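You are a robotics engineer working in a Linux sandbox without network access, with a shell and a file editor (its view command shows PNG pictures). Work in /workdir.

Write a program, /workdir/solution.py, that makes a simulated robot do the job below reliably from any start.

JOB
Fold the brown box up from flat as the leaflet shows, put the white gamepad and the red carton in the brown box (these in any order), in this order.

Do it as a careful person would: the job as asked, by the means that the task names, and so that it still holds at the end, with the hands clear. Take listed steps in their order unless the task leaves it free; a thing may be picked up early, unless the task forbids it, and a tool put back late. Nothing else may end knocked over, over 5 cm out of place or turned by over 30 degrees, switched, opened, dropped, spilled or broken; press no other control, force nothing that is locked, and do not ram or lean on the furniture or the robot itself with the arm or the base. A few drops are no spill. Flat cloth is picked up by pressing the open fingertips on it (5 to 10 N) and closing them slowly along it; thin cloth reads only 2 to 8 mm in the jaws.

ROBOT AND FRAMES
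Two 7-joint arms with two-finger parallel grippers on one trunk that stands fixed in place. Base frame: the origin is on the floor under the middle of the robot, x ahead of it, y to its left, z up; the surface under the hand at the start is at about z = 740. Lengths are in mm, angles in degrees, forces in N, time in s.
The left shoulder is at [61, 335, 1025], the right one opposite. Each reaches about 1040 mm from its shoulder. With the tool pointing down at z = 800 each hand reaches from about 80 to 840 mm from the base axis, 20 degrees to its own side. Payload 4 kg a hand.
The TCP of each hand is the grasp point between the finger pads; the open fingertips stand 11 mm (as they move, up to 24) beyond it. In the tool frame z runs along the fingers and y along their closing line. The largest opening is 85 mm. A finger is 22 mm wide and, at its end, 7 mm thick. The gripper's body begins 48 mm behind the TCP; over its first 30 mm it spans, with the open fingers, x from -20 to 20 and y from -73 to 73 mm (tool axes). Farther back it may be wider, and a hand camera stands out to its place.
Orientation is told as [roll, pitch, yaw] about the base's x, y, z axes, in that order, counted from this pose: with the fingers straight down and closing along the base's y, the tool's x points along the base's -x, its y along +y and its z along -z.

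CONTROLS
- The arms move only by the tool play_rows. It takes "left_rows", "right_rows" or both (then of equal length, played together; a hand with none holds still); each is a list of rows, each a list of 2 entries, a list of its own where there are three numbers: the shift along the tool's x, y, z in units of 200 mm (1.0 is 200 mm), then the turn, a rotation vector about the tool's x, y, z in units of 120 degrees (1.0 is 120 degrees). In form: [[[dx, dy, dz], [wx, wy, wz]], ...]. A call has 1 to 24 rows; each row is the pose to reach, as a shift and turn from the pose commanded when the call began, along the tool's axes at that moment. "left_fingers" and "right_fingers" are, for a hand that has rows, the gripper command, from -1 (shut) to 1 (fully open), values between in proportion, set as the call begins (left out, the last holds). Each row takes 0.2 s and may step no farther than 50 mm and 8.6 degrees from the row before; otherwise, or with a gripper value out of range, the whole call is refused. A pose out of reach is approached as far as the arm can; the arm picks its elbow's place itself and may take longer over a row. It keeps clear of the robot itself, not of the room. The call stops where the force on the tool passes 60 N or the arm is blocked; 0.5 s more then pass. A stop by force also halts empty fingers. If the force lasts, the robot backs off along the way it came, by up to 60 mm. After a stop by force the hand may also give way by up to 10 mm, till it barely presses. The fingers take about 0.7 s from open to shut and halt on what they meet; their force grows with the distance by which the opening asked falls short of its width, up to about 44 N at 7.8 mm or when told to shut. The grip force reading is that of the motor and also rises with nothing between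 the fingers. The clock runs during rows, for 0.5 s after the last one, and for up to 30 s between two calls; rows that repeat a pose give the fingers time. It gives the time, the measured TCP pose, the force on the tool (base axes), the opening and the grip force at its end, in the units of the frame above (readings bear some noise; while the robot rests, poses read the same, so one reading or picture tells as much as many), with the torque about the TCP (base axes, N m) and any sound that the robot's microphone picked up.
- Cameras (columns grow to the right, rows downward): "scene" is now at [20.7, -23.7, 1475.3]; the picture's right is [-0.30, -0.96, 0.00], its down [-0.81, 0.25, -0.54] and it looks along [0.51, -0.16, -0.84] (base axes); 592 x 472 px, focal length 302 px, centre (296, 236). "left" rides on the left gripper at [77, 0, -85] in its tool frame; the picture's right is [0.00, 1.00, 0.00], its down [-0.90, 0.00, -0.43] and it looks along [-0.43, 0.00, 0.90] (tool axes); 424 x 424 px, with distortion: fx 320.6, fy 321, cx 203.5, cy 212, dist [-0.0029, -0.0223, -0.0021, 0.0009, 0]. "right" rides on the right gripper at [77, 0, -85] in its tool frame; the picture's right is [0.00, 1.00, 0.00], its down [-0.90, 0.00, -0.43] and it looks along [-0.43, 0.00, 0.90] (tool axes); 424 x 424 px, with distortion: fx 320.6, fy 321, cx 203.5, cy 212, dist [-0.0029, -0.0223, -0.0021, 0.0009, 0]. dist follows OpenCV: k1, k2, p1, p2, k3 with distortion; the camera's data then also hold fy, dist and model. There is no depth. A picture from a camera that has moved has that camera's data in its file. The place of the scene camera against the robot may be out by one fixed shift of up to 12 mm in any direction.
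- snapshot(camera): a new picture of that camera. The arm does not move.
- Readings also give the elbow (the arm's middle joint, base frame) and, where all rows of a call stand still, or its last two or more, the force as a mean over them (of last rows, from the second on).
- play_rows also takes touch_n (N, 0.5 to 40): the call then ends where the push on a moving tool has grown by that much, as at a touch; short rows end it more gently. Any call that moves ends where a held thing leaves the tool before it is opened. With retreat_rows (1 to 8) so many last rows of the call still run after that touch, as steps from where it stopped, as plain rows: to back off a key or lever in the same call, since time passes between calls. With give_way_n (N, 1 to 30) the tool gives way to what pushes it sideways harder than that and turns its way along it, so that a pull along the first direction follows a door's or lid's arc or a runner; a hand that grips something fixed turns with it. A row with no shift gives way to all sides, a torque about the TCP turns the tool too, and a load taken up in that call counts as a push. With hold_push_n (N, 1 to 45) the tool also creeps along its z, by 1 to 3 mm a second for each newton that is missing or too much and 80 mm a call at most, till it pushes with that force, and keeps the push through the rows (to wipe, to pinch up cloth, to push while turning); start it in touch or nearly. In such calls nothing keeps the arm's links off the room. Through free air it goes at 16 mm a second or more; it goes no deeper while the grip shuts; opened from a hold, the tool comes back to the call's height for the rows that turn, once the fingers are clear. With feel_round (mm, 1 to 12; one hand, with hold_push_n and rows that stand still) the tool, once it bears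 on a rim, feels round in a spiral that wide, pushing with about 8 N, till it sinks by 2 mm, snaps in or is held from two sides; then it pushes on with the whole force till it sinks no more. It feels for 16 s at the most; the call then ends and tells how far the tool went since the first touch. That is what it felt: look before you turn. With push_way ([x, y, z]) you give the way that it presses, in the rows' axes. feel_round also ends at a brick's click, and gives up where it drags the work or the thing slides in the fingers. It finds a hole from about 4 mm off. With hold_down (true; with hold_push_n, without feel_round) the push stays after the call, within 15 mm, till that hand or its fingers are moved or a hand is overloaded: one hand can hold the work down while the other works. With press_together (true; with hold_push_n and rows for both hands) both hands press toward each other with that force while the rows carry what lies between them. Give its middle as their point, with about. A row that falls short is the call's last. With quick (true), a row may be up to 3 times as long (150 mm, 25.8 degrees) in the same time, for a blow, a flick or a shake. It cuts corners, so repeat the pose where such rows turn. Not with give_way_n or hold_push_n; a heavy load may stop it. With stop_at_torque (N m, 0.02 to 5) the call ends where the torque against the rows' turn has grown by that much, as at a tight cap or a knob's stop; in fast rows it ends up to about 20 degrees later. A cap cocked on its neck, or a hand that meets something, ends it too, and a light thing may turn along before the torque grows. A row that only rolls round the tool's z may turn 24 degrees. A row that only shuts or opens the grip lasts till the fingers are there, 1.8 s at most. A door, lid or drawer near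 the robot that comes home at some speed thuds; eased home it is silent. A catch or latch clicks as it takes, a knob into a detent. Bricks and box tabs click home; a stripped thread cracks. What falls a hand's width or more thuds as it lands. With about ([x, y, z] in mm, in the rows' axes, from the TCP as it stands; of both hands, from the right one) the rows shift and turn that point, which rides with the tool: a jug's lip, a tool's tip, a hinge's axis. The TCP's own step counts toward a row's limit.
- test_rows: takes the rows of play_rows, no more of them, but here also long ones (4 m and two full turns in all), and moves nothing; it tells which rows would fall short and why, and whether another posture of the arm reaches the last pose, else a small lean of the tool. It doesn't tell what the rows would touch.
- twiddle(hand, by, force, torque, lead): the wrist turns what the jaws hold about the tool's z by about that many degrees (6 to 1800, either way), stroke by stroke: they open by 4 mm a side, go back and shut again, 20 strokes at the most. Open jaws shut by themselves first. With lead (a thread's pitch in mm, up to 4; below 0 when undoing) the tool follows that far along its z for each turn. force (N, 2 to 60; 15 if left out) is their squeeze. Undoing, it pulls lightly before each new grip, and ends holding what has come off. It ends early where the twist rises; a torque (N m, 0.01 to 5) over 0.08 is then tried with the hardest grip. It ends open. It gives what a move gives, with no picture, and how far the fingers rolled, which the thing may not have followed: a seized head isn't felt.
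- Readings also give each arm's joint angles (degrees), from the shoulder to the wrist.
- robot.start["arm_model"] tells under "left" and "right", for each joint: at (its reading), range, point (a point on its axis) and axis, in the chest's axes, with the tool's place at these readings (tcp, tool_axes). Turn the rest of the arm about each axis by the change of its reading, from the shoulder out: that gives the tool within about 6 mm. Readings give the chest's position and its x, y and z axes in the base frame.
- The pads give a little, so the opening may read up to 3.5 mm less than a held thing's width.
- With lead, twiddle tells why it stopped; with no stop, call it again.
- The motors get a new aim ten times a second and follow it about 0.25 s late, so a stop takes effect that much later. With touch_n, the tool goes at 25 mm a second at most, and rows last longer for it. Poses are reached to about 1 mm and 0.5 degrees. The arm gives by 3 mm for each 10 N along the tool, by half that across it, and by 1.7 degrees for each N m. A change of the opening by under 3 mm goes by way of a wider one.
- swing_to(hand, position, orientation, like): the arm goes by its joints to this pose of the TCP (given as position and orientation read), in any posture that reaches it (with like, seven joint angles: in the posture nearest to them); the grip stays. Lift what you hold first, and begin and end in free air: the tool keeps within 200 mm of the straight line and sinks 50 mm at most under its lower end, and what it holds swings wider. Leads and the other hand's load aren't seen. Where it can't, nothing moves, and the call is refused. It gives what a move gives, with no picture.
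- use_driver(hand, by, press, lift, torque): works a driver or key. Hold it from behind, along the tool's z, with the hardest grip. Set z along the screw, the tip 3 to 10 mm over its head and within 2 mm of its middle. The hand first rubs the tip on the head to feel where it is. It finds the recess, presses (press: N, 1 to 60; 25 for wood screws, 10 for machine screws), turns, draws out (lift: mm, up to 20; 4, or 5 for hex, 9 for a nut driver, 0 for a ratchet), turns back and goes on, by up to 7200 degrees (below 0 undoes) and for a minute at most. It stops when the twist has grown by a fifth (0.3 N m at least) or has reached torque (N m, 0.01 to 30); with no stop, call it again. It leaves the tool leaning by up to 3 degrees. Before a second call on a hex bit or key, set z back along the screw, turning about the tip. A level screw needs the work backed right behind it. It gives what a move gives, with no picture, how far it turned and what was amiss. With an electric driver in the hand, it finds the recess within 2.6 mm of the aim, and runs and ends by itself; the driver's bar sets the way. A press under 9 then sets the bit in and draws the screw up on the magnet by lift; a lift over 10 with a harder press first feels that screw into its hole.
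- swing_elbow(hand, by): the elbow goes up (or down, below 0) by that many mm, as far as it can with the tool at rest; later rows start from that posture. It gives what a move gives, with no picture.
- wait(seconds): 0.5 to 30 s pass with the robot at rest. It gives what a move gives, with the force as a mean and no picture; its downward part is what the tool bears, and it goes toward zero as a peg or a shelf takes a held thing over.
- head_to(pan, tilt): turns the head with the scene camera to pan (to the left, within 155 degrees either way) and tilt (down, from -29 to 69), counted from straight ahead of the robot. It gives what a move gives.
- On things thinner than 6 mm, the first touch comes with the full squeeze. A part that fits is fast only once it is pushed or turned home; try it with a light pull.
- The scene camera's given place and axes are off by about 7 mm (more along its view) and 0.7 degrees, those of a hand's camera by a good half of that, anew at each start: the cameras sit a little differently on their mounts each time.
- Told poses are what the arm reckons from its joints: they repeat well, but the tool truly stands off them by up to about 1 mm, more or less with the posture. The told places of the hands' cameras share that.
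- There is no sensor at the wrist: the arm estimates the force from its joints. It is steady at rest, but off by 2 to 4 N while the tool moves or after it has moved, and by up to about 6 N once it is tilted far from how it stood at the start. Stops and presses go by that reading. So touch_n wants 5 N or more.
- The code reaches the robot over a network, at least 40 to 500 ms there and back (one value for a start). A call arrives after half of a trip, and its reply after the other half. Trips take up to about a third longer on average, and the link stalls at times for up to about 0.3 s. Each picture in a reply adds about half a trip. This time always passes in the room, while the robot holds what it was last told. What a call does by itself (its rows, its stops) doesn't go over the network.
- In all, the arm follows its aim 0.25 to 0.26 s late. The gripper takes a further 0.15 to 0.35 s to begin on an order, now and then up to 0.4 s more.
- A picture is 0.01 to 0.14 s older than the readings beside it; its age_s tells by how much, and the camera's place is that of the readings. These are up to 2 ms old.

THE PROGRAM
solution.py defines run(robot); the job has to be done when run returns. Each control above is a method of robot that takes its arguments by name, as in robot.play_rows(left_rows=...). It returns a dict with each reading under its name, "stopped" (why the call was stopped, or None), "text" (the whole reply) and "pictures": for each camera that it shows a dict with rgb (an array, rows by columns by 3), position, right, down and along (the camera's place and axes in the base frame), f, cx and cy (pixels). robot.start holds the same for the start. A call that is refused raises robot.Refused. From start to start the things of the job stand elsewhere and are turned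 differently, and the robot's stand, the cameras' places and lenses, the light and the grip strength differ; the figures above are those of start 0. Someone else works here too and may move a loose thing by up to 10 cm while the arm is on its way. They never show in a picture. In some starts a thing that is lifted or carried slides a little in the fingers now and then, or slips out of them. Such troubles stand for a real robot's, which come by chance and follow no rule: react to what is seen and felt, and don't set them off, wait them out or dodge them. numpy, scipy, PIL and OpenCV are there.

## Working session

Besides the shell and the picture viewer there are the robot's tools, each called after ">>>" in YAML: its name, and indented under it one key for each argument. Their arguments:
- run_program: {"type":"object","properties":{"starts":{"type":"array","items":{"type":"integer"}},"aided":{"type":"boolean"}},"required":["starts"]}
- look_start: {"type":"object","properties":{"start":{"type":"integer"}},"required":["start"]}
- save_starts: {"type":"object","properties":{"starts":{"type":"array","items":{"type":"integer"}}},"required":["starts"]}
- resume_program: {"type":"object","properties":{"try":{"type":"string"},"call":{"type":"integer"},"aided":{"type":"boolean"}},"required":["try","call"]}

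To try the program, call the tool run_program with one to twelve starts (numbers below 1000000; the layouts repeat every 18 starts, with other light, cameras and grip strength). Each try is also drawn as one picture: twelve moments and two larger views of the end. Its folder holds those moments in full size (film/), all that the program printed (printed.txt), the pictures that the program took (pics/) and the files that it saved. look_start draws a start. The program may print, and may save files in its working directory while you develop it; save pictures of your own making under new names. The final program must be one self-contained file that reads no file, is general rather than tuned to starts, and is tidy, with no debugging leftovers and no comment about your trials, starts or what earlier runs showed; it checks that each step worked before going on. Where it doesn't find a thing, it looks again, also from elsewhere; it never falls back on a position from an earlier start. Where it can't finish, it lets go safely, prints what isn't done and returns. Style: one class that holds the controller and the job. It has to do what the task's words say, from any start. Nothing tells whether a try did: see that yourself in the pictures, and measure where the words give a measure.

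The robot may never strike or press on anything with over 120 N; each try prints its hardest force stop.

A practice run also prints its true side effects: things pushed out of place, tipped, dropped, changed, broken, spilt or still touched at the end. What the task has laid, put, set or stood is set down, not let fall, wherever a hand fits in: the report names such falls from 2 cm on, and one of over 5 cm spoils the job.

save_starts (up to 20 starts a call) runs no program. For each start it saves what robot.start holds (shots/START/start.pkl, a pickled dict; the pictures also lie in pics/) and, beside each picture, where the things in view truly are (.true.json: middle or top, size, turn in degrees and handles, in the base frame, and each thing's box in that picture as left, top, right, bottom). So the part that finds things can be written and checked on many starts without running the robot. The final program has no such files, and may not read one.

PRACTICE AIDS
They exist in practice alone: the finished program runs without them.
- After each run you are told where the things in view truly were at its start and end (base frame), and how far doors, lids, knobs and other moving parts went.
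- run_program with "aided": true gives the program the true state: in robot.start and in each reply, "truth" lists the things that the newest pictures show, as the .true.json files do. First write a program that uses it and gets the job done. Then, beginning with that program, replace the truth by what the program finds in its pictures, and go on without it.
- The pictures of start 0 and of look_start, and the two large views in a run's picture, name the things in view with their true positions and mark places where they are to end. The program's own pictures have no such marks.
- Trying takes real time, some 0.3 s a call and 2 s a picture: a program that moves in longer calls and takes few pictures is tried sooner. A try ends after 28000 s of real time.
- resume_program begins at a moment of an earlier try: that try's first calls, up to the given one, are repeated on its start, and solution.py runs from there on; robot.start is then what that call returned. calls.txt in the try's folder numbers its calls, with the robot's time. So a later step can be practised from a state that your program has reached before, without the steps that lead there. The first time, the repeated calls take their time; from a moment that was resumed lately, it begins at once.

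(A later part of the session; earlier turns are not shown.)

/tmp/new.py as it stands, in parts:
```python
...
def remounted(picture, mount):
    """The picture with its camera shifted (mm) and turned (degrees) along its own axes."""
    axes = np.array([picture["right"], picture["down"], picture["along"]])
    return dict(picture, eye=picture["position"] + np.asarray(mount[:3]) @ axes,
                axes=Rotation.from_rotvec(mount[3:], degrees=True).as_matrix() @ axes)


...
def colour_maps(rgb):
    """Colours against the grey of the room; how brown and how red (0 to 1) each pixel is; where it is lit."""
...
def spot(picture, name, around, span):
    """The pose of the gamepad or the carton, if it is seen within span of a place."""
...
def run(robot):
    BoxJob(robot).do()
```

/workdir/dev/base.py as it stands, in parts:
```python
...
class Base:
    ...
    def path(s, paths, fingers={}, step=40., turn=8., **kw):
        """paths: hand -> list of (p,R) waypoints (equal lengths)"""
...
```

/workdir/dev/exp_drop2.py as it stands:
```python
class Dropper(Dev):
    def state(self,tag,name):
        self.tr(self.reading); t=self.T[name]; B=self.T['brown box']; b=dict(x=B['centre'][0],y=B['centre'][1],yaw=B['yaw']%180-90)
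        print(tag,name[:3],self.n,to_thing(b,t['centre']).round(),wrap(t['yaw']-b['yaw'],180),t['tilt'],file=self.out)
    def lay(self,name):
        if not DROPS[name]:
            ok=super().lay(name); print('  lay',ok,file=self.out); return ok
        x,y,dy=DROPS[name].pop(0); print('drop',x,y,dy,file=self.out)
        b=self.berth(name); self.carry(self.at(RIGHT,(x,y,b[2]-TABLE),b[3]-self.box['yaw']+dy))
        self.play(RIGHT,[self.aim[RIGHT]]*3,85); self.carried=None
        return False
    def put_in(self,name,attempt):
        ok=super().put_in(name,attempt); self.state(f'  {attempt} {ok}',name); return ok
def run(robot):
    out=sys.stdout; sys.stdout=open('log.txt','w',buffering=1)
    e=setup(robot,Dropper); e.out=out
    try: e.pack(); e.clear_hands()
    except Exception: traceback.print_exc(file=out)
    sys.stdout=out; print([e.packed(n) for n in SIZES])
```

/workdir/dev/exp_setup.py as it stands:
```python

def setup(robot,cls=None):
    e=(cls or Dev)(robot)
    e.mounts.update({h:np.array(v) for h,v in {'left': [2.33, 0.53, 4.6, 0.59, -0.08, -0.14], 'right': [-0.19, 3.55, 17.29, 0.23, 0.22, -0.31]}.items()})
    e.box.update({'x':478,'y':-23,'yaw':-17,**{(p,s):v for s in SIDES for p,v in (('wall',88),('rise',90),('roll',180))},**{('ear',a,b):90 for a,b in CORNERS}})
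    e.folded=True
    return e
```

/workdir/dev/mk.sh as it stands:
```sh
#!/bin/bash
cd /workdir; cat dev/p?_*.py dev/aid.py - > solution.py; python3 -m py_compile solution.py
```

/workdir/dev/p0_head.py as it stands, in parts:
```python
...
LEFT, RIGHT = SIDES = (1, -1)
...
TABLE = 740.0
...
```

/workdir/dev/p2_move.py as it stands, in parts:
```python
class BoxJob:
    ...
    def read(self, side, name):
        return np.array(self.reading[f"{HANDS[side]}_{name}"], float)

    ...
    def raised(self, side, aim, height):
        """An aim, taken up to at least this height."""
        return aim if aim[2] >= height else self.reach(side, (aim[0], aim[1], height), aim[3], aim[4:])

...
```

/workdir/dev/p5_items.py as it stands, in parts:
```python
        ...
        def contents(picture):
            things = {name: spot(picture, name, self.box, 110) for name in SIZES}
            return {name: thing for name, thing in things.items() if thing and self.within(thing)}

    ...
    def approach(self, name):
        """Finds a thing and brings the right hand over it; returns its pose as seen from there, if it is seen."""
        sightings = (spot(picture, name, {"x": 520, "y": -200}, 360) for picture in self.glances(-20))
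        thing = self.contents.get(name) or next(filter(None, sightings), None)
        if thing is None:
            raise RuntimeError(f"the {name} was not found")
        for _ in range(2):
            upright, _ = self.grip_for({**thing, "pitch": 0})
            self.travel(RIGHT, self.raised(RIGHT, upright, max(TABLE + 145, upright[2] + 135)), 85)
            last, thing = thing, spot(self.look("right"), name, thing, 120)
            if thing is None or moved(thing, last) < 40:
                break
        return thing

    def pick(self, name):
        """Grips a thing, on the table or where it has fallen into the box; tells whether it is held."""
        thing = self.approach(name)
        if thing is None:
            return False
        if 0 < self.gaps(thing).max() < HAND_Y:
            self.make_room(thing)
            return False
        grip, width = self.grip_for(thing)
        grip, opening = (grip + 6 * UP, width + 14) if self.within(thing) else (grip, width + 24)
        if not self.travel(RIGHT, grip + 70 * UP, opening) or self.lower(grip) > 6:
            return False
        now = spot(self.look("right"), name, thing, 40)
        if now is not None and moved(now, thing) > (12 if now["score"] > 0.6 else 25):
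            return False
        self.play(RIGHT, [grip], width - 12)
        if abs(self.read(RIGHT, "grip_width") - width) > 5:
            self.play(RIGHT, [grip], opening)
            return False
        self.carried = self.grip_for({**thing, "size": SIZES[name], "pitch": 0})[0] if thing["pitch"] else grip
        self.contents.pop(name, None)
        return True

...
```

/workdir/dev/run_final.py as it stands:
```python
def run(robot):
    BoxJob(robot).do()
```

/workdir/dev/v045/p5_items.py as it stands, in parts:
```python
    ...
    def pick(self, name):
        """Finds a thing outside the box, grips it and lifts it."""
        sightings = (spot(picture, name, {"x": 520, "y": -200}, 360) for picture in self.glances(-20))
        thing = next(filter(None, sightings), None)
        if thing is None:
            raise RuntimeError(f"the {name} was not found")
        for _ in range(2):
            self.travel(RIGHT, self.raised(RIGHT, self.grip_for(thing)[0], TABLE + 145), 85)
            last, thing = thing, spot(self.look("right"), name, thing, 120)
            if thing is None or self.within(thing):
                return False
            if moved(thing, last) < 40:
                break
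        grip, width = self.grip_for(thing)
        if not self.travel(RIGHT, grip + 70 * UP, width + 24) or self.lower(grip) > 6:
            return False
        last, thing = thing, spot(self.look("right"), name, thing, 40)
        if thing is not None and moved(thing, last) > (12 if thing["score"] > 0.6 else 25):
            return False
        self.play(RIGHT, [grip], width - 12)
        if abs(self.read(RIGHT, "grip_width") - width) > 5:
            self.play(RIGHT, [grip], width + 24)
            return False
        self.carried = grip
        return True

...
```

```bash
cd /workdir && cat dev/p?_*.py dev/run_final.py > /tmp/new.py && cat runs/048_start58212/pics/244_right.json && tail -45 runs/048_start58212/calls.txt | cut -c1-90 && cat > dev/t_false.py <<'E'
import sys,glob,json,os,numpy as np
from PIL import Image
sys.path.insert(0,'/tmp'); import new as s
from multiprocessing import Pool
def load(f):
    d=json.load(open(f[:-3]+'json')); p={k:(np.array(v,float) if isinstance(v,list) else v) for k,v in d.items()}
    p['rgb']=np.array(Image.open(f).convert('RGB'))
    return s.remounted({**p,**s.colour_maps(p['rgb'])},np.zeros(6))
def one(run):
    fs=sorted(glob.glob(run+'/pics/*.png')); k=next(i for i,f in enumerate(fs) if 'scene' in f and int(os.path.basename(f)[:3])>200)
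    g={'x':520,'y':-200}; out=[]
    for f,span in zip(fs[k:k+3],(360,120,40)):
        t=s.spot(load(f),s.GAMEPAD,g,span)
        out.append((os.path.basename(f)[4],t and (t['pitch'],round(t['score'],2)))); g=t or g
    return run[5:],out
if __name__=='__main__':
    for r in Pool().map(one,sorted(d for a in sys.argv[1:] for d in glob.glob(f'runs/{a}_*'))): print(*r)
E
time python3 dev/t_false.py 045 046 048
```

```text
{"position": [520.2, -397.7, 995.1], "right": [-0.6796, -0.7326, 0.037], "down": [-0.6616, 0.6339, 0.4005], "along": [-0.3169, 0.2478, -0.9155], "f": 320.6, "cx": 203.5, "cy": 212.0, "fy": 321.0, "dist": [-0.0029, -0.0223, -0.0021, 0.0009, 0], "model": "radial", "age_s": 0.042}192 499.2 s play_rows
193 503.3 s play_rows
194 506.4 s play_rows
195 506.6 s snapshot
196 508.6 s play_rows
197 510.2 s play_rows
198 514.6 s swing_to
199 517.3 s swing_to
200 518.2 s play_rows
201 520.1 s swing_to
202 520.3 s snapshot
203 522.1 s head_to
204 522.3 s snapshot
205 524.7 s play_rows
206 528.0 s swing_to
207 528.1 s snapshot
208 530.9 s play_rows
209 534.4 s play_rows
210 534.6 s snapshot
211 536.3 s play_rows
212 541.0 s play_rows
213 545.7 s play_rows
214 547.0 s play_rows
215 548.8 s play_rows
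216 550.4 s play_rows
217 554.3 s swing_to
218 554.5 s snapshot
219 556.2 s head_to
220 556.4 s snapshot
221 557.6 s play_rows
222 566.9 s swing_to
223 567.1 s snapshot
224 570.0 s play_rows
225 573.5 s play_rows
226 573.7 s snapshot
227 576.2 s play_rows
228 580.0 s play_rows
229 584.7 s play_rows
230 586.0 s play_rows
231 587.7 s play_rows
232 589.3 s play_rows
233 596.5 s swing_to
234 596.8 s snapshot
235 599.0 s play_rows
236 603.6 s swing_to
045_start1008 [('s', (0, 0.8)), ('r', (0, 0.82)), ('r', None)]
045_start1009 [('s', (0, 0.82)), ('r', (0, 0.84)), ('r', (0, 0.67))]
045_start1010 [('s', (0, 0.87)), ('r', (0, 0.81)), ('r', (0, 0.61))]
045_start1011 [('s', (0, 0.87)), ('r', (0, 0.82)), ('r', (0, 0.63))]
045_start1012 [('s', (0, 0.8)), ('r', (0, 0.81)), ('r', None)]
045_start1013 [('s', (0, 0.66)), ('r', (0, 0.8)), ('r', None)]
045_start1014 [('s', (0, 0.86)), ('r', (0, 0.83)), ('r', None)]
045_start1015 [('s', (0, 0.78)), ('r', (0, 0.84)), ('r', (0, 0.81))]
045_start1016 [('s', (0, 0.83)), ('r', (0, 0.84)), ('r', (0, 0.62))]
045_start1017 [('s', (0, 0.84)), ('r', (0, 0.79)), ('r', None)]
045_start1018 [('s', (0, 0.86)), ('r', (0, 0.81)), ('r', None)]
045_start1019 [('s', (0, 0.81)), ('r', (0, 0.82)), ('r', None)]
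046_start1020 [('s', (0, 0.83)), ('r', (0, 0.77)), ('r', None)]
046_start1021 [('s', (0, 0.87)), ('r', (0, 0.79)), ('r', None)]
046_start1022 [('s', (0, 0.81)), ('r', (0, 0.83)), ('r', (0, 0.63))]
046_start1023 [('s', (0, 0.85)), ('r', (0, 0.81)), ('r', None)]
046_start1024 [('s', (0, 0.87)), ('r', (0, 0.81)), ('r', None)]
046_start1025 [('s', (0, 0.8)), ('r', (0, 0.72)), ('r', None)]
046_start2000 [('s', (0, 0.88)), ('r', (0, 0.73)), ('r', None)]
046_start2001 [('s', (0, 0.87)), ('r', (0, 0.77)), ('r', None)]
046_start2002 [('s', (0, 0.82)), ('r', (0, 0.82)), ('r', None)]
046_start2003 [('s', None), ('r', None), ('r', None)]
046_start2004 [('s', (0, 0.81)), ('r', (0, 0.84)), ('r', None)]
046_start2005 [('s', (0, 0.82)), ('r', (0, 0.8)), ('r', None)]
048_start103788 [('s', (0, 0.84)), ('r', (0, 0.85)), ('r', (0, 0.63))]
048_start214899 [('s', (0, 0.77)), ('r', (0, 0.82)), ('r', None)]
048_start31508 [('s', (0, 0.85)), ('r', (0, 0.82)), ('r', (0, 0.65))]
048_start325901 [('s', (0, 0.85)), ('r', (0, 0.76)), ('r', None)]
048_start436012 [('s', (0, 0.85)), ('r', (0, 0.81)), ('r', None)]
048_start47133 [('s', (0, 0.83)), ('r', (0, 0.79)), ('r', None)]
048_start547123 [('s', (0, 0.85)), ('r', (0, 0.77)), ('r', None)]
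048_start58212 [('s', (0, 0.83)), ('r', (0, 0.73)), ('r', None)]
048_start69340 [('s', (0, 0.77)), ('r', (0, 0.76)), ('r', None)]
048_start70451 [('s', (0, 0.82)), ('r', (0, 0.8)), ('r', None)]
048_start81566 [('s', (0, 0.84)), ('r', (0, 0.84)), ('r', None)]
048_start92677 [('s', (0, 0.84)), ('r', (0, 0.7)), ('r', None)]
real	0m43.344s
user	1m17.689s
sys	0m0.356s
```

```bash
cd /workdir && (cat dev/exp_setup.py dev/exp_drop2.py; echo 'DROPS={GAMEPAD:[(6,0,3),(10,-88,15),(35,-60,50),(-8,-80,-10)],CARTON:[(25,-60,20)]}') | dev/mk.sh
```

```text
(no output)
```

>>> resume_program:
  try: "048_start58212"
  call: 201
  aided: true

```text
start 58212: the program ran to its end; ended at 789 s after 105 calls; force stops 0; side effects: return pad was dropped, not set down; return cells was dropped, not set down; white gamepad was let fall 9 cm into its place; red carton was let fall 6 cm into its place; picture: runs/057_start58212/film.png
truly, at the start (base frame, mm): brown box middle [477.0, -23.0, 741.0], turned 73.0 degrees; white gamepad middle [464.0, -344.0, 752.0], turned 137.0 degrees; brown box inside top [473.0, -22.0, 743.0], turned 73.0 degrees; red carton middle [598.0, -240.0, 755.0], turned -177.0 degrees; brown box right outer wall middle [517.0, 111.0, 741.0], turned to 0.0 degrees (shut 90.0, open 0.0); brown box left inner wall middle [417.0, -223.0, 741.0], turned to 0.0 degrees (shut 90.0, open 0.0); brown box right wall top middle [527.0, 145.0, 741.0], turned to 0.0 degrees (shut 90.0, open 0.0); brown box right front ear middle [608.0, 79.0, 741.0], turned to 0.0 degrees (shut 90.0, open 0.0); brown box left front ear middle [531.0, -180.0, 741.0], turned to 0.0 degrees (shut 90.0, open 0.0); brown box left wall top middle [427.0, -190.0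, 741.0], turned to 0.0 degrees (shut 90.0, open 0.0); brown box right inner wall middle [537.0, 178.0, 741.0], turned to 0.0 degrees (shut 90.0, open 0.0); brown box right back ear middle [423.0, 134.0, 741.0], turned to 0.0 degrees (shut 90.0, open 0.0); brown box front wall middle [571.0, -51.0, 741.0], turned to 0.0 degrees (shut 90.0, open 0.0); brown box left outer wall middle [437.0, -157.0, 741.0], turned to 0.0 degrees (shut 90.0, open 0.0); brown box back wall middle [383.0, 5.0, 741.0], turned to 0.0 degrees (shut 90.0, open 0.0); brown box left back ear middle [346.0, -124.0, 741.0], turned to 0.0 degrees (shut 90.0, open 0.0)
truly, at the end (base frame, mm): brown box middle [479.0, -27.0, 741.0], turned 73.0 degrees; white gamepad middle [451.0, -54.0, 755.0], turned 59.0 degrees; brown box inside top [475.0, -26.0, 743.0], turned 73.0 degrees; red carton middle [506.0, -85.0, 773.0], turned -62.0 degrees; swab tube middle [405.0, 354.0, 780.0], turned -90.0 degrees; red tube cap middle [405.0, 291.0, 750.0], turned 90.0 degrees; brown box left wall top middle [448.0, -128.0, 804.0], turned to 92.9 degrees (shut 90.0, open 0.0); blue spray cap middle [405.0, 417.0, 753.0], turned 90.0 degrees; dusting brush middle [405.0, 480.0, 777.0], turned -90.0 degrees; brown box left front ear middle [484.0, -139.0, 773.0], turned to 89.6 degrees (shut 90.0, open 0.0); brown box left outer wall middle [447.0, -131.0, 773.0], turned to 89.6 degrees (shut 90.0, open 0.0); brown box left inner wall middle [449.0, -124.0, 773.0], turned to 86.4 degrees (shut 90.0, open 0.0); black tray middle [570.0, 425.0, 754.0], turned -90.0 degrees; brown box right wall top middle [509.0, 74.0, 804.0], turned to 90.5 degrees (shut 90.0, open 0.0); pocket spray middle [405.0, 543.0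, 783.0], turned -90.0 degrees; brown box right outer wall middle [510.0, 77.0, 773.0], turned to 89.5 degrees (shut 90.0, open 0.0)
truly, parts that move: brown box right outer wall turns from 90 (shut) to 0 (open) degrees: 0 at the start, 0 to 89.5 on the way, 89.5 at the end; brown box left inner wall turns from 90 (shut) to 0 (open) degrees: 0 at the start, 0 to 86.4 on the way, 86.4 at the end; brown box right wall top turns from 90 (shut) to 0 (open) degrees: 0 at the start, 0 to 90.5 on the way, 90.5 at the end; brown box right front ear turns from 90 (shut) to 0 (open) degrees: 0 at the start, 0 to 89.6 on the way, 89.6 at the end; brown box left front ear turns from 90 (shut) to 0 (open) degrees: 0 at the start, 0 to 89.6 on the way, 89.6 at the end; brown box left wall top turns from 90 (shut) to 0 (open) degrees: 0 at the start, 0 to 93.1 on the way, 92.9 at the end; brown box right inner wall turns from 90 (shut) to 0 (open) degrees: 0 at the start, 0 to 88.8 on the way, 88.8 at the end; brown box right back ear turns from 90 (shut) to 0 (open) degrees: 0 at the start, 0 to 89.6 on the way, 89.6 at the end
drop 6 0 3
  0 False whi 5 [ 2. -4. 15.] -88.0 0
drop 10 -88 15
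  1 False whi 8 [  6. -48.  46.] -75.0 32
  2 False whi 10 [  6. -48.  46.] -75.0 32
  3 False whi 12 [  6. -48.  46.] -75.0 32
drop 35 -60 50
  4 False whi 15 [  9. -46.  15.] -40.0 0
drop -8 -80 -10
  5 False whi 18 [ -9. -55.  48.] 79.0 34
  6 False whi 20 [ -9. -55.  48.] 79.0 34
  7 False whi 22 [ -9. -55.  48.] 79.0 34
drop 25 -60 20
  0 False red 26 [ 44. -45.  33.] 2.0 90
  1 True red 30 [ 43. -48.  33.] -45.0 90
[True, True]
```

```bash
cd /workdir && cp dev/v045/solution.py solution.py && sed 's/ F[0-9]* N[0-9]* L\[.*R\[[^]]*\]//; s/ q3.*el-*[0-9]*//' runs/057_start58212/log.txt | grep -v "survey\|approach" | cut -c1-140
```

```text
  LOOK 1 r t520 s0.99 [3.3 2.9 0.8] est
  ITEM 2 white gamepad [ 463.7 -351.2  137. ] s0.83 ([464.0, -344.0, 752.0], 137.0, 0)
  ITEM 3 white gamepad [ 462.3 -343.5  137. ] s0.79 ([464.0, -344.0, 752.0], 137.0, 0)
531 travel:pick r [  80.9 -308.4   71.3] e0.2 F[ 2.3  1.1 -0.3] w75.9 [3.3 2.9 0.8]
535 lower r [  81.6 -308.3    1.2] e0.9 F[0.9 1.2 0.5] w75.9 [3.3 2.9 0.8]
537 pick r [  81.7 -308.3    1.3] e0.9 F[ 1.7 -0.1  1.2] w52.1 [3.3 2.9 0.8]
542 carry r [ 6.4 -0.4 93.2] e1.0 F[ 0.2  1.6 -1.5] w52.1 [3.3 2.9 0.8]
544 lay r [ 6.2 -0.3 93.5] e0.6 F[1.4 1.  0.7] w85.3 [ 3.3  2.9 -0.2]
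  LOOK 5 r t548 s0.99 [ 2.6  3.1 -0.1] est
STEP put_in ('white gamepad', 0) False t548
  ITEM 5 white gamepad [476.7 -28.1  74. ] s0.82 ([479.0, -28.0, 755.0], 75.0, 0)
  ITEM 6 white gamepad [478.2 -29.8  74. ] s0.81 ([479.0, -28.0, 755.0], 75.0, 0)
560 travel:pick r [ 5.6 -3.3 77. ] e1.0 F[-0.   0.4  0.8] w65.9 [ 2.6  3.1 -0.1]
564 lower r [ 5.5 -3.6  6.8] e1.1 F[ 1.5  0.  -0.7] w65.9 [ 2.6  3.1 -0.1]
566 pick r [ 5.9 -3.3  7.5] e1.1 F[ 1.3  0.4 -0.5] w52.1 [ 2.6  3.1 -0.1]
569 carry r [ 10.1 -87.7 100.1] e0.3 F[0.4 0.3 1.1] w52.1 [ 2.6  3.1 -0.1]
571 lay r [ 10.4 -88.1  99.3] e0.9 F[ 1.2  1.6 -0.4] w85.3 [ 2.6  3.1 -0.1]
  LOOK 8 r t580 s0.97 [ 2.6  3.4 -0. ] est
STEP put_in ('white gamepad', 1) False t580
  ITEM 8 white gamepad [468.7 -65.4  87. ] s0.83 ([470.0, -71.0, 786.0], 88.0, 32)
  LOOK 10 r t598 s0.97 [ 2.5  3.1 -0.1] est
STEP put_in ('white gamepad', 2) False t598
  ITEM 10 white gamepad [469.  -65.1  87. ] s0.83 ([470.0, -71.0, 786.0], 88.0, 32)
  LOOK 12 r t617 s0.97 [2.9 3.2 0. ] est
STEP put_in ('white gamepad', 3) False t617
  ITEM 12 white gamepad [468.5 -65.1  87. ] s0.83 ([470.0, -71.0, 786.0], 88.0, 32)
  ITEM 13 white gamepad [470.7 -65.9  87. ] s0.80 ([470.0, -71.0, 786.0], 88.0, 32)
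630 travel:pick r [ 11.5 -50.4 113.7] e0.6 F[1.9 1.1 0.5] w65.9 [2.9 3.2 0. ]
634 lower r [ 11.7 -50.6  43.1] e1.2 F[2.6 0.8 0.6] w65.9 [2.9 3.2 0. ]
635 pick r [ 11.7 -50.1  43.9] e0.8 F[2.5 0.1 1.1] w52.9 [2.9 3.2 0. ]
  ITEM 14 white gamepad [470.7 -65.9  87. ] s0.80 ([471.0, -71.0, 786.0], 87.0, 32)
639 carry r [ 35.7 -60.4  94.2] e0.8 F[1.5 0.2 1.6] w52.9 [2.9 3.2 0. ]
641 lay r [ 35.8 -60.3  94.2] e0.8 F[2.  0.1 1.7] w85.3 [2.9 3.2 0. ]
  LOOK 15 r t651 s0.99 [ 2.6  3.1 -0. ] est
STEP put_in ('white gamepad', 4) False t651
  ITEM 15 white gamepad [470.1 -69.3 122. ] s0.76 ([473.0, -70.0, 755.0], 123.0, 0)
  ITEM 16 white gamepad [472.8 -70.1 122. ] s0.76 ([473.0, -70.0, 755.0], 123.0, 0)
666 travel:pick r [ 11.7 -43.   77.1] e0.7 F[ 2.  -0.7  0. ] w66.4 [ 2.6  3.1 -0. ]
670 lower r [ 11.8 -42.6   9.3] e0.0 F[1.3 0.7 2. ] w66.4 [ 2.6  3.1 -0. ]
672 pick r [ 11.3 -44.3   7.4] e0.9 F[-0.3 -1.5  1.4] w52.4 [ 2.9  2.1 -0. ]
675 carry r [ -8.  -80.8  99.9] e0.8 F[ 1.9 -1.2 -1.8] w52.4 [ 2.9  2.1 -0. ]
677 lay r [ -7.9 -80.8 100. ] e0.8 F[ 1.7 -0.6  0. ] w85.3 [ 2.9  2.1 -0. ]
  LOOK 18 r t685 s0.90 [ 2.6  3.  -0.1] est
STEP put_in ('white gamepad', 5) False t685
  ITEM 18 white gamepad [452.  -69.5  62. ] s0.84 ([453.0, -74.0, 788.0], 62.0, 34)
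  LOOK 20 r t701 s0.90 [ 3.   2.6 -0.1] est
STEP put_in ('white gamepad', 6) False t701
  ITEM 20 white gamepad [451.6 -69.2  62. ] s0.83 ([453.0, -74.0, 788.0], 62.0, 34)
  LOOK 22 r t717 s0.90 [ 2.7  2.9 -0. ] est
STEP put_in ('white gamepad', 7) False t717
Left the white gamepad for now: the step 'put in' keeps failing
  ITEM 23 red carton [ 587.7 -241.    11. ] s0.96 ([598.0, -240.0, 755.0], -177.0, 0)
  ITEM 24 red carton [ 596.8 -240.5    2. ] s0.98 ([598.0, -240.0, 755.0], -177.0, 0)
733 travel:pick r [ 180.6 -169.6   78.4] e1.2 F[2.3 1.  2.2] w85.3 [ 2.7  2.9 -0. ]
737 lower r [ 180.1 -169.4    8.7] e0.6 F[0.9 1.7 1.1] w85.3 [ 2.7  2.9 -0. ]
739 pick r [ 180.3 -169.5    9. ] e0.8 F[ 1.3 -0.2  1.4] w60.5 [ 2.7  2.9 -0. ]
742 carry r [ 25.4 -60.2 101. ] e0.6 F[ 1.6  0.6 -0.2] w60.5 [ 2.7  2.9 -0. ]
744 lay r [ 25.7 -60.2 101.1] e0.7 F[1.9 0.8 1.4] w85.3 [ 4.7  3.5 -0. ]
  LOOK 26 r t754 s0.98 [ 3.2  3.4 -0. ] est
STEP put_in ('red carton', 0) False t754
  ITEM 26 red carton [502.4 -75.2 141.3] s0.85 ([509.0, -80.0, 773.0], 165.0, 90)
  ITEM 27 red carton [499.9 -93.7  50.9] s0.30 ([509.0, -80.0, 773.0], 165.0, 90)
  ITEM 28 red carton [491.  -77.4  50.8] s0.68 ([509.0, -80.0, 773.0], 165.0, 90)
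771 travel:pick r [ 30.2 -44.3  84.2] e1.1 F[0.8 0.2 0.4] w74.5 [ 3.2  3.4 -0. ]
774 lower r [ 29.6 -44.4  15.5] e0.8 F[-0.2  0.9  2.4] w74.5 [ 3.2  3.4 -0. ]
776 pick r [ 29.5 -44.3  15. ] e0.3 F[1.4 1.9 3. ] w48.3 [ 3.2  3.4 -0. ]
778 pick r [ 29.5 -44.4  15. ] e0.3 F[ 2.5  0.7 -0.3] w74.5 [ 3.1  0.2 -0. ]
  LOOK 30 r t782 s0.99 [3.7 3.2 0.4] est
STEP put_in ('red carton', 1) True t782
784 travel:park l [-134.2  313.   279.8] e0.3 F[0.7 0.4 1.8] w0.0 [3.7 3.2 0.4]
789 swing:park r [  51.5 -278.4  280.3] e0.6 F[2.1 2.2 0.3] w85.3 [3.7 3.2 0.4]
789 travel:park r [  51.5 -278.4  280.3] e0.6 F[2.1 2.2 0.3] w85.3 [3.7 3.2 0.4]
```

```bash
cd /workdir && python3 - <<'E'
p='dev/p5_items.py'; s=open(p).read()
def sub(a,b):
    global s
    assert s.count(a)==1,a
    s=s.replace(a,b)
sub('''        thing = self.contents.get(name) or next(filter(None, sightings), None)
''','''        thing = next(filter(None, sightings), None)
''')
sub('''self.raised(RIGHT, upright, max(TABLE + 145, upright[2] + 135))''','''self.raised(RIGHT, upright, TABLE + (220 if thing["pitch"] else 145))''')
sub('''        thing = self.approach(name)
''','''        thing = self.contents.get(name) or self.approach(name)
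''')
open(p,'w').write(s)
E
(cat dev/exp_setup.py dev/exp_drop2.py; echo 'DROPS={GAMEPAD:[(10,-88,15),(-8,-80,-10),(0,-105,5),(-30,-85,35)],CARTON:[(-10,-128,20)]}') | dev/mk.sh
```

```text
(no output)
```

>>> resume_program:
  try: "048_start58212"
  call: 201
  aided: true

```text
start 58212: the program ran to its end; ended at 998 s after 295 calls; force stops 0; side effects: return cells was dropped, not set down; red carton was let fall 9 cm into its place; picture: runs/058_start58212/film.png
truly, at the start (base frame, mm): brown box middle [477.0, -23.0, 741.0], turned 73.0 degrees; white gamepad middle [464.0, -344.0, 752.0], turned 137.0 degrees; brown box inside top [473.0, -22.0, 743.0], turned 73.0 degrees; red carton middle [598.0, -240.0, 755.0], turned -177.0 degrees; brown box right outer wall middle [517.0, 111.0, 741.0], turned to 0.0 degrees (shut 90.0, open 0.0); brown box left inner wall middle [417.0, -223.0, 741.0], turned to 0.0 degrees (shut 90.0, open 0.0); brown box right wall top middle [527.0, 145.0, 741.0], turned to 0.0 degrees (shut 90.0, open 0.0); brown box right front ear middle [608.0, 79.0, 741.0], turned to 0.0 degrees (shut 90.0, open 0.0); brown box left front ear middle [531.0, -180.0, 741.0], turned to 0.0 degrees (shut 90.0, open 0.0); brown box left wall top middle [427.0, -190.0, 741.0], turned to 0.0 degrees (shut 90.0, open 0.0); brown box right inner wall middle [537.0, 178.0, 741.0], turned to 0.0 degrees (shut 90.0, open 0.0); brown box right back ear middle [423.0, 134.0, 741.0], turned to 0.0 degrees (shut 90.0, open 0.0); brown box front wall middle [571.0, -51.0, 741.0], turned to 0.0 degrees (shut 90.0, open 0.0); brown box left outer wall middle [437.0, -157.0, 741.0], turned to 0.0 degrees (shut 90.0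, open 0.0); brown box back wall middle [383.0, 5.0, 741.0], turned to 0.0 degrees (shut 90.0, open 0.0); brown box left back ear middle [346.0, -124.0, 741.0], turned to 0.0 degrees (shut 90.0, open 0.0)
truly, at the end (base frame, mm): brown box middle [478.0, -23.0, 741.0], turned 73.0 degrees; white gamepad middle [419.0, -242.0, 775.0], turned -115.0 degrees; brown box inside top [474.0, -22.0, 743.0], turned 73.0 degrees; red carton middle [426.0, -210.0, 757.0], turned 172.0 degrees; swab tube middle [405.0, 354.0, 780.0], turned -90.0 degrees; red tube cap middle [405.0, 291.0, 750.0], turned 90.0 degrees; brown box left wall top middle [447.0, -124.0, 804.0], turned to 93.1 degrees (shut 90.0, open 0.0); blue spray cap middle [405.0, 417.0, 753.0], turned 90.0 degrees; dusting brush middle [405.0, 480.0, 777.0], turned -90.0 degrees; brown box left front ear middle [484.0, -135.0, 773.0], turned to 89.6 degrees (shut 90.0, open 0.0); brown box left outer wall middle [447.0, -127.0, 773.0], turned to 89.6 degrees (shut 90.0, open 0.0); black tray middle [570.0, 425.0, 754.0], turned -90.0 degrees; brown box left inner wall middle [449.0, -120.0, 773.0], turned to 86.2 degrees (shut 90.0, open 0.0); brown box right wall top middle [508.0, 78.0, 804.0], turned to 90.5 degrees (shut 90.0, open 0.0); pocket spray middle [405.0, 543.0, 783.0], turned -90.0 degrees; brown box right outer wall middle [508.0, 81.0, 773.0], turned to 89.5 degrees (shut 90.0, open 0.0)
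truly, parts that move: brown box right outer wall turns from 90 (shut) to 0 (open) degrees: 0 at the start, 0 to 89.5 on the way, 89.5 at the end; brown box left inner wall turns from 90 (shut) to 0 (open) degrees: 0 at the start, 0 to 86.2 on the way, 86.2 at the end; brown box right wall top turns from 90 (shut) to 0 (open) degrees: 0 at the start, 0 to 90.5 on the way, 90.5 at the end; brown box right front ear turns from 90 (shut) to 0 (open) degrees: 0 at the start, 0 to 89.6 on the way, 89.6 at the end; brown box left front ear turns from 90 (shut) to 0 (open) degrees: 0 at the start, 0 to 89.6 on the way, 89.6 at the end; brown box left wall top turns from 90 (shut) to 0 (open) degrees: 0 at the start, 0 to 93.1 on the way, 93.1 at the end; brown box right inner wall turns from 90 (shut) to 0 (open) degrees: 0 at the start, 0 to 88.8 on the way, 88.8 at the end; brown box right back ear turns from 90 (shut) to 0 (open) degrees: 0 at the start, 0 to 89.6 on the way, 89.6 at the end
drop 10 -88 15
  0 False whi 5 [  5. -47.  46.] -72.0 32
drop -8 -80 -10
  1 False whi 7 [ -6. -55.  48.] 84.0 34
drop 0 -105 5
  2 False whi 10 [  -2. -104.   78.] -85.0 3
  3 False whi 16 [  -2. -104.   78.] -85.0 3
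  4 False whi 22 [  -2. -104.   78.] -85.0 3
  5 False whi 28 [  -2. -104.   78.] -85.0 3
  6 False whi 34 [  -2. -104.   78.] -85.0 3
  7 False whi 40 [  -2. -104.   78.] -85.0 3
drop -10 -128 20
  0 False red 45 [   5. -194.   17.] 9.0 90
  1 False red 49 [   5. -194.   17.] 9.0 90
  2 False red 53 [   5. -194.   17.] 9.0 90
  3 False red 57 [   5. -194.   17.] 9.0 90
  4 False red 61 [   5. -194.   17.] 9.0 90
  5 False red 65 [   5. -194.   17.] 9.0 90
  6 False red 69 [   5. -194.   17.] 9.0 90
  7 False red 73 [   5. -194.   17.] 9.0 90
  0 False red 86 [   5. -194.   17.] 9.0 90
  1 False red 90 [   5. -194.   17.] 9.0 90
  2 False red 94 [   5. -194.   17.] 9.0 90
  3 False red 98 [   5. -194.   17.] 9.0 90
  4 False red 102 [   5. -194.   17.] 9.0 90
  5 False red 106 [   5. -194.   17.] 9.0 90
  6 False red 110 [   5. -194.   17.] 9.0 90
  7 False red 114 [   5. -194.   17.] 9.0 90
[False, False]
```

```bash
cd /workdir && mkdir -p dev/v059 && cat dev/p?_*.py dev/run_final.py > solution.py && cp dev/p?_*.py solution.py dev/v059/ && python3 -m py_compile solution.py && awk 'length>120{print FILENAME": "FNR}' solution.py; wc -l solution.py; python3 -m pyflakes solution.py 2>&1 | head; grep -n "truth\|open(\|pickle" solution.py; sed -n '/def approach/,/def carry/p' solution.py
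```

```text
1089 solution.py
python3.13: No module named pyflakes
    def approach(self, name):
        """Finds a thing and brings the right hand over it; returns its pose as seen from there, if it is seen."""
        sightings = (spot(picture, name, {"x": 520, "y": -200}, 360) for picture in self.glances(-20))
        thing = next(filter(None, sightings), None)
        if thing is None:
            raise RuntimeError(f"the {name} was not found")
        for _ in range(2):
            upright, _ = self.grip_for({**thing, "pitch": 0})
            self.travel(RIGHT, self.raised(RIGHT, upright, TABLE + (220 if thing["pitch"] else 145)), 85)
            last, thing = thing, spot(self.look("right"), name, thing, 120)
            if thing is None or moved(thing, last) < 40:
                break
        return thing

    def pick(self, name):
        """Grips a thing, on the table or where it has fallen into the box; tells whether it is held."""
        thing = self.contents.get(name) or self.approach(name)
        if thing is None:
            return False
        if 0 < self.gaps(thing).max() < HAND_Y:
            self.make_room(thing)
            return False
        grip, width = self.grip_for(thing)
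        grip, opening = (grip + 6 * UP, width + 14) if self.within(thing) else (grip, width + 24)
        if not self.travel(RIGHT, grip + 70 * UP, opening) or self.lower(grip) > 6:
            return False
        now = spot(self.look("right"), name, thing, 40)
        if now is not None and moved(now, thing) > (12 if now["score"] > 0.6 else 25):
            return False
        self.play(RIGHT, [grip], width - 12)
        if abs(self.read(RIGHT, "grip_width") - width) > 5:
            self.play(RIGHT, [grip], opening)
            return False
        self.carried = self.grip_for({**thing, "size": SIZES[name], "pitch": 0})[0] if thing["pitch"] else grip
        self.contents.pop(name, None)
        return True

    def carry(self, aim):
```

>>> run_program:
  starts: [3006,3007,3008,3009,3010,3011,3012,3013,3014,3015,3016,3017]

```text
start 3006: the program ran to its end; ended at 625 s after 236 calls; force stops 0; side effects: none; picture: runs/059_start3006/film.png
truly, at the start (base frame, mm): brown box middle [477.0, -23.0, 741.0], turned 73.0 degrees; white gamepad middle [464.0, -344.0, 752.0], turned 137.0 degrees; brown box inside top [473.0, -22.0, 743.0], turned 73.0 degrees; red carton middle [598.0, -240.0, 755.0], turned -177.0 degrees; brown box right outer wall middle [517.0, 111.0, 741.0], turned to 0.0 degrees (shut 90.0, open 0.0); brown box right wall top middle [527.0, 145.0, 741.0], turned to 0.0 degrees (shut 90.0, open 0.0); brown box right front ear middle [608.0, 79.0, 741.0], turned to 0.0 degrees (shut 90.0, open 0.0); brown box left inner wall middle [417.0, -223.0, 741.0], turned to 0.0 degrees (shut 90.0, open 0.0); brown box right inner wall middle [537.0, 178.0, 741.0], turned to 0.0 degrees (shut 90.0, open 0.0); brown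 box right back ear middle [423.0, 134.0, 741.0], turned to 0.0 degrees (shut 90.0, open 0.0); brown box left wall top middle [427.0, -190.0, 741.0], turned to 0.0 degrees (shut 90.0, open 0.0); brown box front wall middle [571.0, -51.0, 741.0], turned to 0.0 degrees (shut 90.0, open 0.0); brown box back wall middle [383.0, 5.0, 741.0], turned to 0.0 degrees (shut 90.0, open 0.0); brown box left outer wall middle [437.0, -157.0, 741.0], turned to 0.0 degrees (shut 90.0, open 0.0); brown box left front ear middle [531.0, -180.0, 741.0], turned to 0.0 degrees (shut 90.0, open 0.0); brown box left back ear middle [346.0, -124.0, 741.0], turned to 0.0 degrees (shut 90.0, open 0.0)
truly, at the end (base frame, mm): brown box middle [477.0, -23.0, 741.0], turned 73.0 degrees; white gamepad middle [480.0, -5.0, 755.0], turned 73.0 degrees; brown box inside top [473.0, -22.0, 743.0], turned 73.0 degrees; red carton middle [453.0, -94.0, 758.0], turned 163.0 degrees; swab tube middle [405.0, 354.0, 780.0], turned -90.0 degrees; red tube cap middle [405.0, 291.0, 750.0], turned 90.0 degrees; brown box left wall top middle [447.0, -124.0, 804.0], turned to 92.5 degrees (shut 90.0, open 0.0); blue spray cap middle [405.0, 417.0, 753.0], turned 90.0 degrees; dusting brush middle [405.0, 480.0, 777.0], turned -90.0 degrees; brown box left front ear middle [483.0, -135.0, 773.0], turned to 89.6 degrees (shut 90.0, open 0.0); brown box left outer wall middle [446.0, -127.0, 773.0], turned to 89.6 degrees (shut 90.0, open 0.0); black tray middle [570.0, 425.0, 754.0], turned -90.0 degrees; brown box left inner wall middle [448.0, -120.0, 773.0], turned to 86.8 degrees (shut 90.0, open 0.0); brown box left back ear middle [411.0, -113.0, 772.0], turned to 89.6 degrees (shut 90.0, open 0.0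); brown box right wall top middle [508.0, 78.0, 804.0], turned to 93.9 degrees (shut 90.0, open 0.0); pocket spray middle [405.0, 543.0, 783.0], turned -90.0 degrees
truly, parts that move: brown box right outer wall turns from 90 (shut) to 0 (open) degrees: 0 at the start, 0 to 90.4 on the way, 89.6 at the end; brown box right wall top turns from 90 (shut) to 0 (open) degrees: 0 at the start, 0 to 98.5 on the way, 93.9 at the end; brown box right front ear turns from 90 (shut) to 0 (open) degrees: 0 at the start, -27.9 to 158.5 on the way, 89.6 at the end; brown box left inner wall turns from 90 (shut) to 0 (open) degrees: 0 at the start, 0 to 109.2 on the way, 86.8 at the end; brown box right inner wall turns from 90 (shut) to 0 (open) degrees: 0 at the start, 0 to 108.9 on the way, 85.5 at the end; brown box right back ear turns from 90 (shut) to 0 (open) degrees: 0 at the start, -37 to 161.7 on the way, 89.6 at the end; brown box left wall top turns from 90 (shut) to 0 (open) degrees: 0 at the start, 0 to 99.1 on the way, 92.5 at the end; brown box front wall turns from 90 (shut) to 0 (open) degrees: 0 at the start, 0 to 147 on the way, 87.4 at the end
Done: the box is folded up and both things lie in it.

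start 3007: the program ran to its end; ended at 606 s after 243 calls; force stops 0; side effects: none; picture: runs/059_start3007/film.png
truly, at the start (base frame, mm): brown box middle [516.0, -27.0, 741.0], turned 129.0 degrees; white gamepad middle [463.0, -399.0, 752.0], turned 66.0 degrees; brown box inside top [513.0, -29.0, 743.0], turned 129.0 degrees; red carton middle [578.0, -341.0, 755.0], turned -172.0 degrees; brown box right back ear middle [356.0, 18.0, 741.0], turned to 0.0 degrees (shut 90.0, open 0.0); brown box right outer wall middle [428.0, 83.0, 741.0], turned to 0.0 degrees (shut 90.0, open 0.0); brown box back wall middle [439.0, -88.0, 741.0], turned to 0.0 degrees (shut 90.0, open 0.0); brown box right wall top middle [406.0, 110.0, 741.0], turned to 0.0 degrees (shut 90.0, open 0.0); brown box right inner wall middle [385.0, 136.0, 741.0], turned to 0.0 degrees (shut 90.0, open 0.0); brown box right front ear middle [507.0, 139.0, 741.0], turned to 0.0 degrees (shut 90.0, open 0.0); brown box front wall middle [592.0, 35.0, 741.0], turned to 0.0 degrees (shut 90.0, open 0.0); brown box left back ear middle [525.0, -192.0, 741.0], turned to 0.0 degrees (shut 90.0, open 0.0); brown box left outer wall middle [603.0, -136.0, 741.0], turned to 0.0 degrees (shut 90.0, open 0.0); red tube cap middle [455.0, 291.0, 750.0], turned 90.0 degrees; brown box left wall top middle [625.0, -163.0, 741.0], turned to 0.0 degrees (shut 90.0, open 0.0); brown box left front ear middle [676.0, -71.0, 741.0], turned to 0.0 degrees (shut 90.0, open 0.0)
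truly, at the end (base frame, mm): brown box middle [519.0, -26.0, 741.0], turned 129.0 degrees; white gamepad middle [506.0, -10.0, 755.0], turned 129.0 degrees; brown box inside top [516.0, -29.0, 743.0], turned 129.0 degrees; red carton middle [564.0, -82.0, 758.0], turned -141.0 degrees; swab tube middle [455.0, 354.0, 780.0], turned -90.0 degrees; red tube cap middle [455.0, 291.0, 750.0], turned 90.0 degrees; blue spray cap middle [455.0, 417.0, 753.0], turned 90.0 degrees; dusting brush middle [455.0, 480.0, 777.0], turned -90.0 degrees; brown box left wall top middle [586.0, -107.0, 804.0], turned to 92.5 degrees (shut 90.0, open 0.0); brown box right wall top middle [452.0, 55.0, 804.0], turned to 93.7 degrees (shut 90.0, open 0.0); black tray middle [620.0, 425.0, 754.0], turned -90.0 degrees; pocket spray middle [455.0, 543.0, 783.0], turned -90.0 degrees; brown box back wall middle [467.0, -69.0, 773.0], turned to 89.2 degrees (shut 90.0, open 0.0); brown box left outer wall middle [588.0, -110.0, 773.0], turned to 89.6 degrees (shut 90.0, open 0.0); brown box left inner wall middle [583.0, -104.0, 773.0], turned to 86.8 degrees (shut 90.0, open 0.0); brown box right outer wall middle [450.0, 58.0, 773.0], turned to 89.6 degrees (shut 90.0, open 0.0)
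truly, parts that move: brown box right back ear turns from 90 (shut) to 0 (open) degrees: 0 at the start, -39.9 to 162.7 on the way, 89.6 at the end; brown box right outer wall turns from 90 (shut) to 0 (open) degrees: 0 at the start, 0 to 90.4 on the way, 89.6 at the end; brown box back wall turns from 90 (shut) to 0 (open) degrees: 0 at the start, 0 to 149.8 on the way, 89.2 at the end; brown box right wall top turns from 90 (shut) to 0 (open) degrees: 0 at the start, 0 to 99 on the way, 93.7 at the end; brown box right inner wall turns from 90 (shut) to 0 (open) degrees: 0 at the start, 0 to 109.1 on the way, 85.7 at the end; brown box right front ear turns from 90 (shut) to 0 (open) degrees: 0 at the start, -28 to 159.3 on the way, 89.6 at the end; brown box front wall turns from 90 (shut) to 0 (open) degrees: 0 at the start, 0 to 147.1 on the way, 87.4 at the end; brown box left back ear turns from 90 (shut) to 0 (open) degrees: 0 at the start, -39.9 to 161.4 on the way, 89.6 at the end
Done: the box is folded up and both things lie in it.

start 3008: the program ran to its end; ended at 577 s after 242 calls; force stops 0; side effects: none; picture: runs/059_start3008/film.png
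truly, at the start (base frame, mm): brown box middle [434.0, -15.0, 741.0], turned -87.0 degrees; white gamepad middle [491.0, -409.0, 752.0], turned -12.0 degrees; brown box inside top [438.0, -15.0, 743.0], turned -87.0 degrees; red carton middle [642.0, -335.0, 755.0], turned -66.0 degrees; brown box left back ear middle [524.0, 125.0, 741.0], turned to 0.0 degrees (shut 90.0, open 0.0); brown box back wall middle [532.0, -10.0, 741.0], turned to 0.0 degrees (shut 90.0, open 0.0); brown box right inner wall middle [445.0, -224.0, 741.0], turned to 0.0 degrees (shut 90.0, open 0.0); brown box left outer wall middle [427.0, 125.0, 741.0], turned to 0.0 degrees (shut 90.0, open 0.0); brown box left wall top middle [425.0, 160.0, 741.0], turned to 0.0 degrees (shut 90.0, open 0.0); brown box right wall top middle [443.0, -189.0, 741.0], turned to 0.0 degrees (shut 90.0, open 0.0); brown box left inner wall middle [424.0, 194.0, 741.0], turned to 0.0 degrees (shut 90.0, open 0.0); brown box right outer wall middle [441.0, -155.0, 741.0], turned to 0.0 degrees (shut 90.0, open 0.0); brown box right back ear middle [537.0, -145.0, 741.0], turned to 0.0 degrees (shut 90.0, open 0.0); brown box left front ear middle [331.0, 115.0, 741.0], turned to 0.0 degrees (shut 90.0, open 0.0); brown box front wall middle [336.0, -20.0, 741.0], turned to 0.0 degrees (shut 90.0, open 0.0); brown box right front ear middle [344.0, -154.0, 741.0], turned to 0.0 degrees (shut 90.0, open 0.0)
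truly, at the end (base frame, mm): brown box middle [433.0, -15.0, 741.0], turned -88.0 degrees; white gamepad middle [430.0, 5.0, 755.0], turned -88.0 degrees; brown box inside top [437.0, -15.0, 743.0], turned -88.0 degrees; red carton middle [435.0, -88.0, 758.0], turned 2.0 degrees; swab tube middle [405.0, 354.0, 780.0], turned -90.0 degrees; red tube cap middle [405.0, 291.0, 750.0], turned 90.0 degrees; brown box right wall top middle [438.0, -121.0, 804.0], turned to 93.9 degrees (shut 90.0, open 0.0); blue spray cap middle [405.0, 417.0, 753.0], turned 90.0 degrees; dusting brush middle [405.0, 480.0, 777.0], turned -90.0 degrees; brown box left wall top middle [429.0, 90.0, 804.0], turned to 93.8 degrees (shut 90.0, open 0.0); black tray middle [570.0, 425.0, 754.0], turned -90.0 degrees; brown box right outer wall middle [438.0, -124.0, 773.0], turned to 89.6 degrees (shut 90.0, open 0.0); brown box right inner wall middle [438.0, -117.0, 773.0], turned to 85.4 degrees (shut 90.0, open 0.0); brown box right back ear middle [476.0, -119.0, 773.0], turned to 89.6 degrees (shut 90.0, open 0.0); brown box left outer wall middle [429.0, 93.0, 773.0], turned to 89.6 degrees (shut 90.0, open 0.0); brown box left inner wall middle [429.0, 86.0, 773.0], turned to 85.6 degrees (shut 90.0, open 0.0)
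truly, parts that move: brown box left back ear turns from 90 (shut) to 0 (open) degrees: 0 at the start, -27.9 to 159 on the way, 89.6 at the end; brown box back wall turns from 90 (shut) to 0 (open) degrees: 0 at the start, 0 to 146.8 on the way, 87.5 at the end; brown box right inner wall turns from 90 (shut) to 0 (open) degrees: 0 at the start, 0 to 109.7 on the way, 85.4 at the end; brown box left outer wall turns from 90 (shut) to 0 (open) degrees: 0 at the start, 0 to 90.4 on the way, 89.6 at the end; brown box left wall top turns from 90 (shut) to 0 (open) degrees: 0 at the start, 0 to 98.9 on the way, 93.8 at the end; brown box right wall top turns from 90 (shut) to 0 (open) degrees: 0 at the start, 0 to 98.8 on the way, 93.9 at the end; brown box left inner wall turns from 90 (shut) to 0 (open) degrees: 0 at the start, 0 to 111 on the way, 85.6 at the end; brown box right outer wall turns from 90 (shut) to 0 (open) degrees: 0 at the start, 0 to 90.4 on the way, 89.6 at the end
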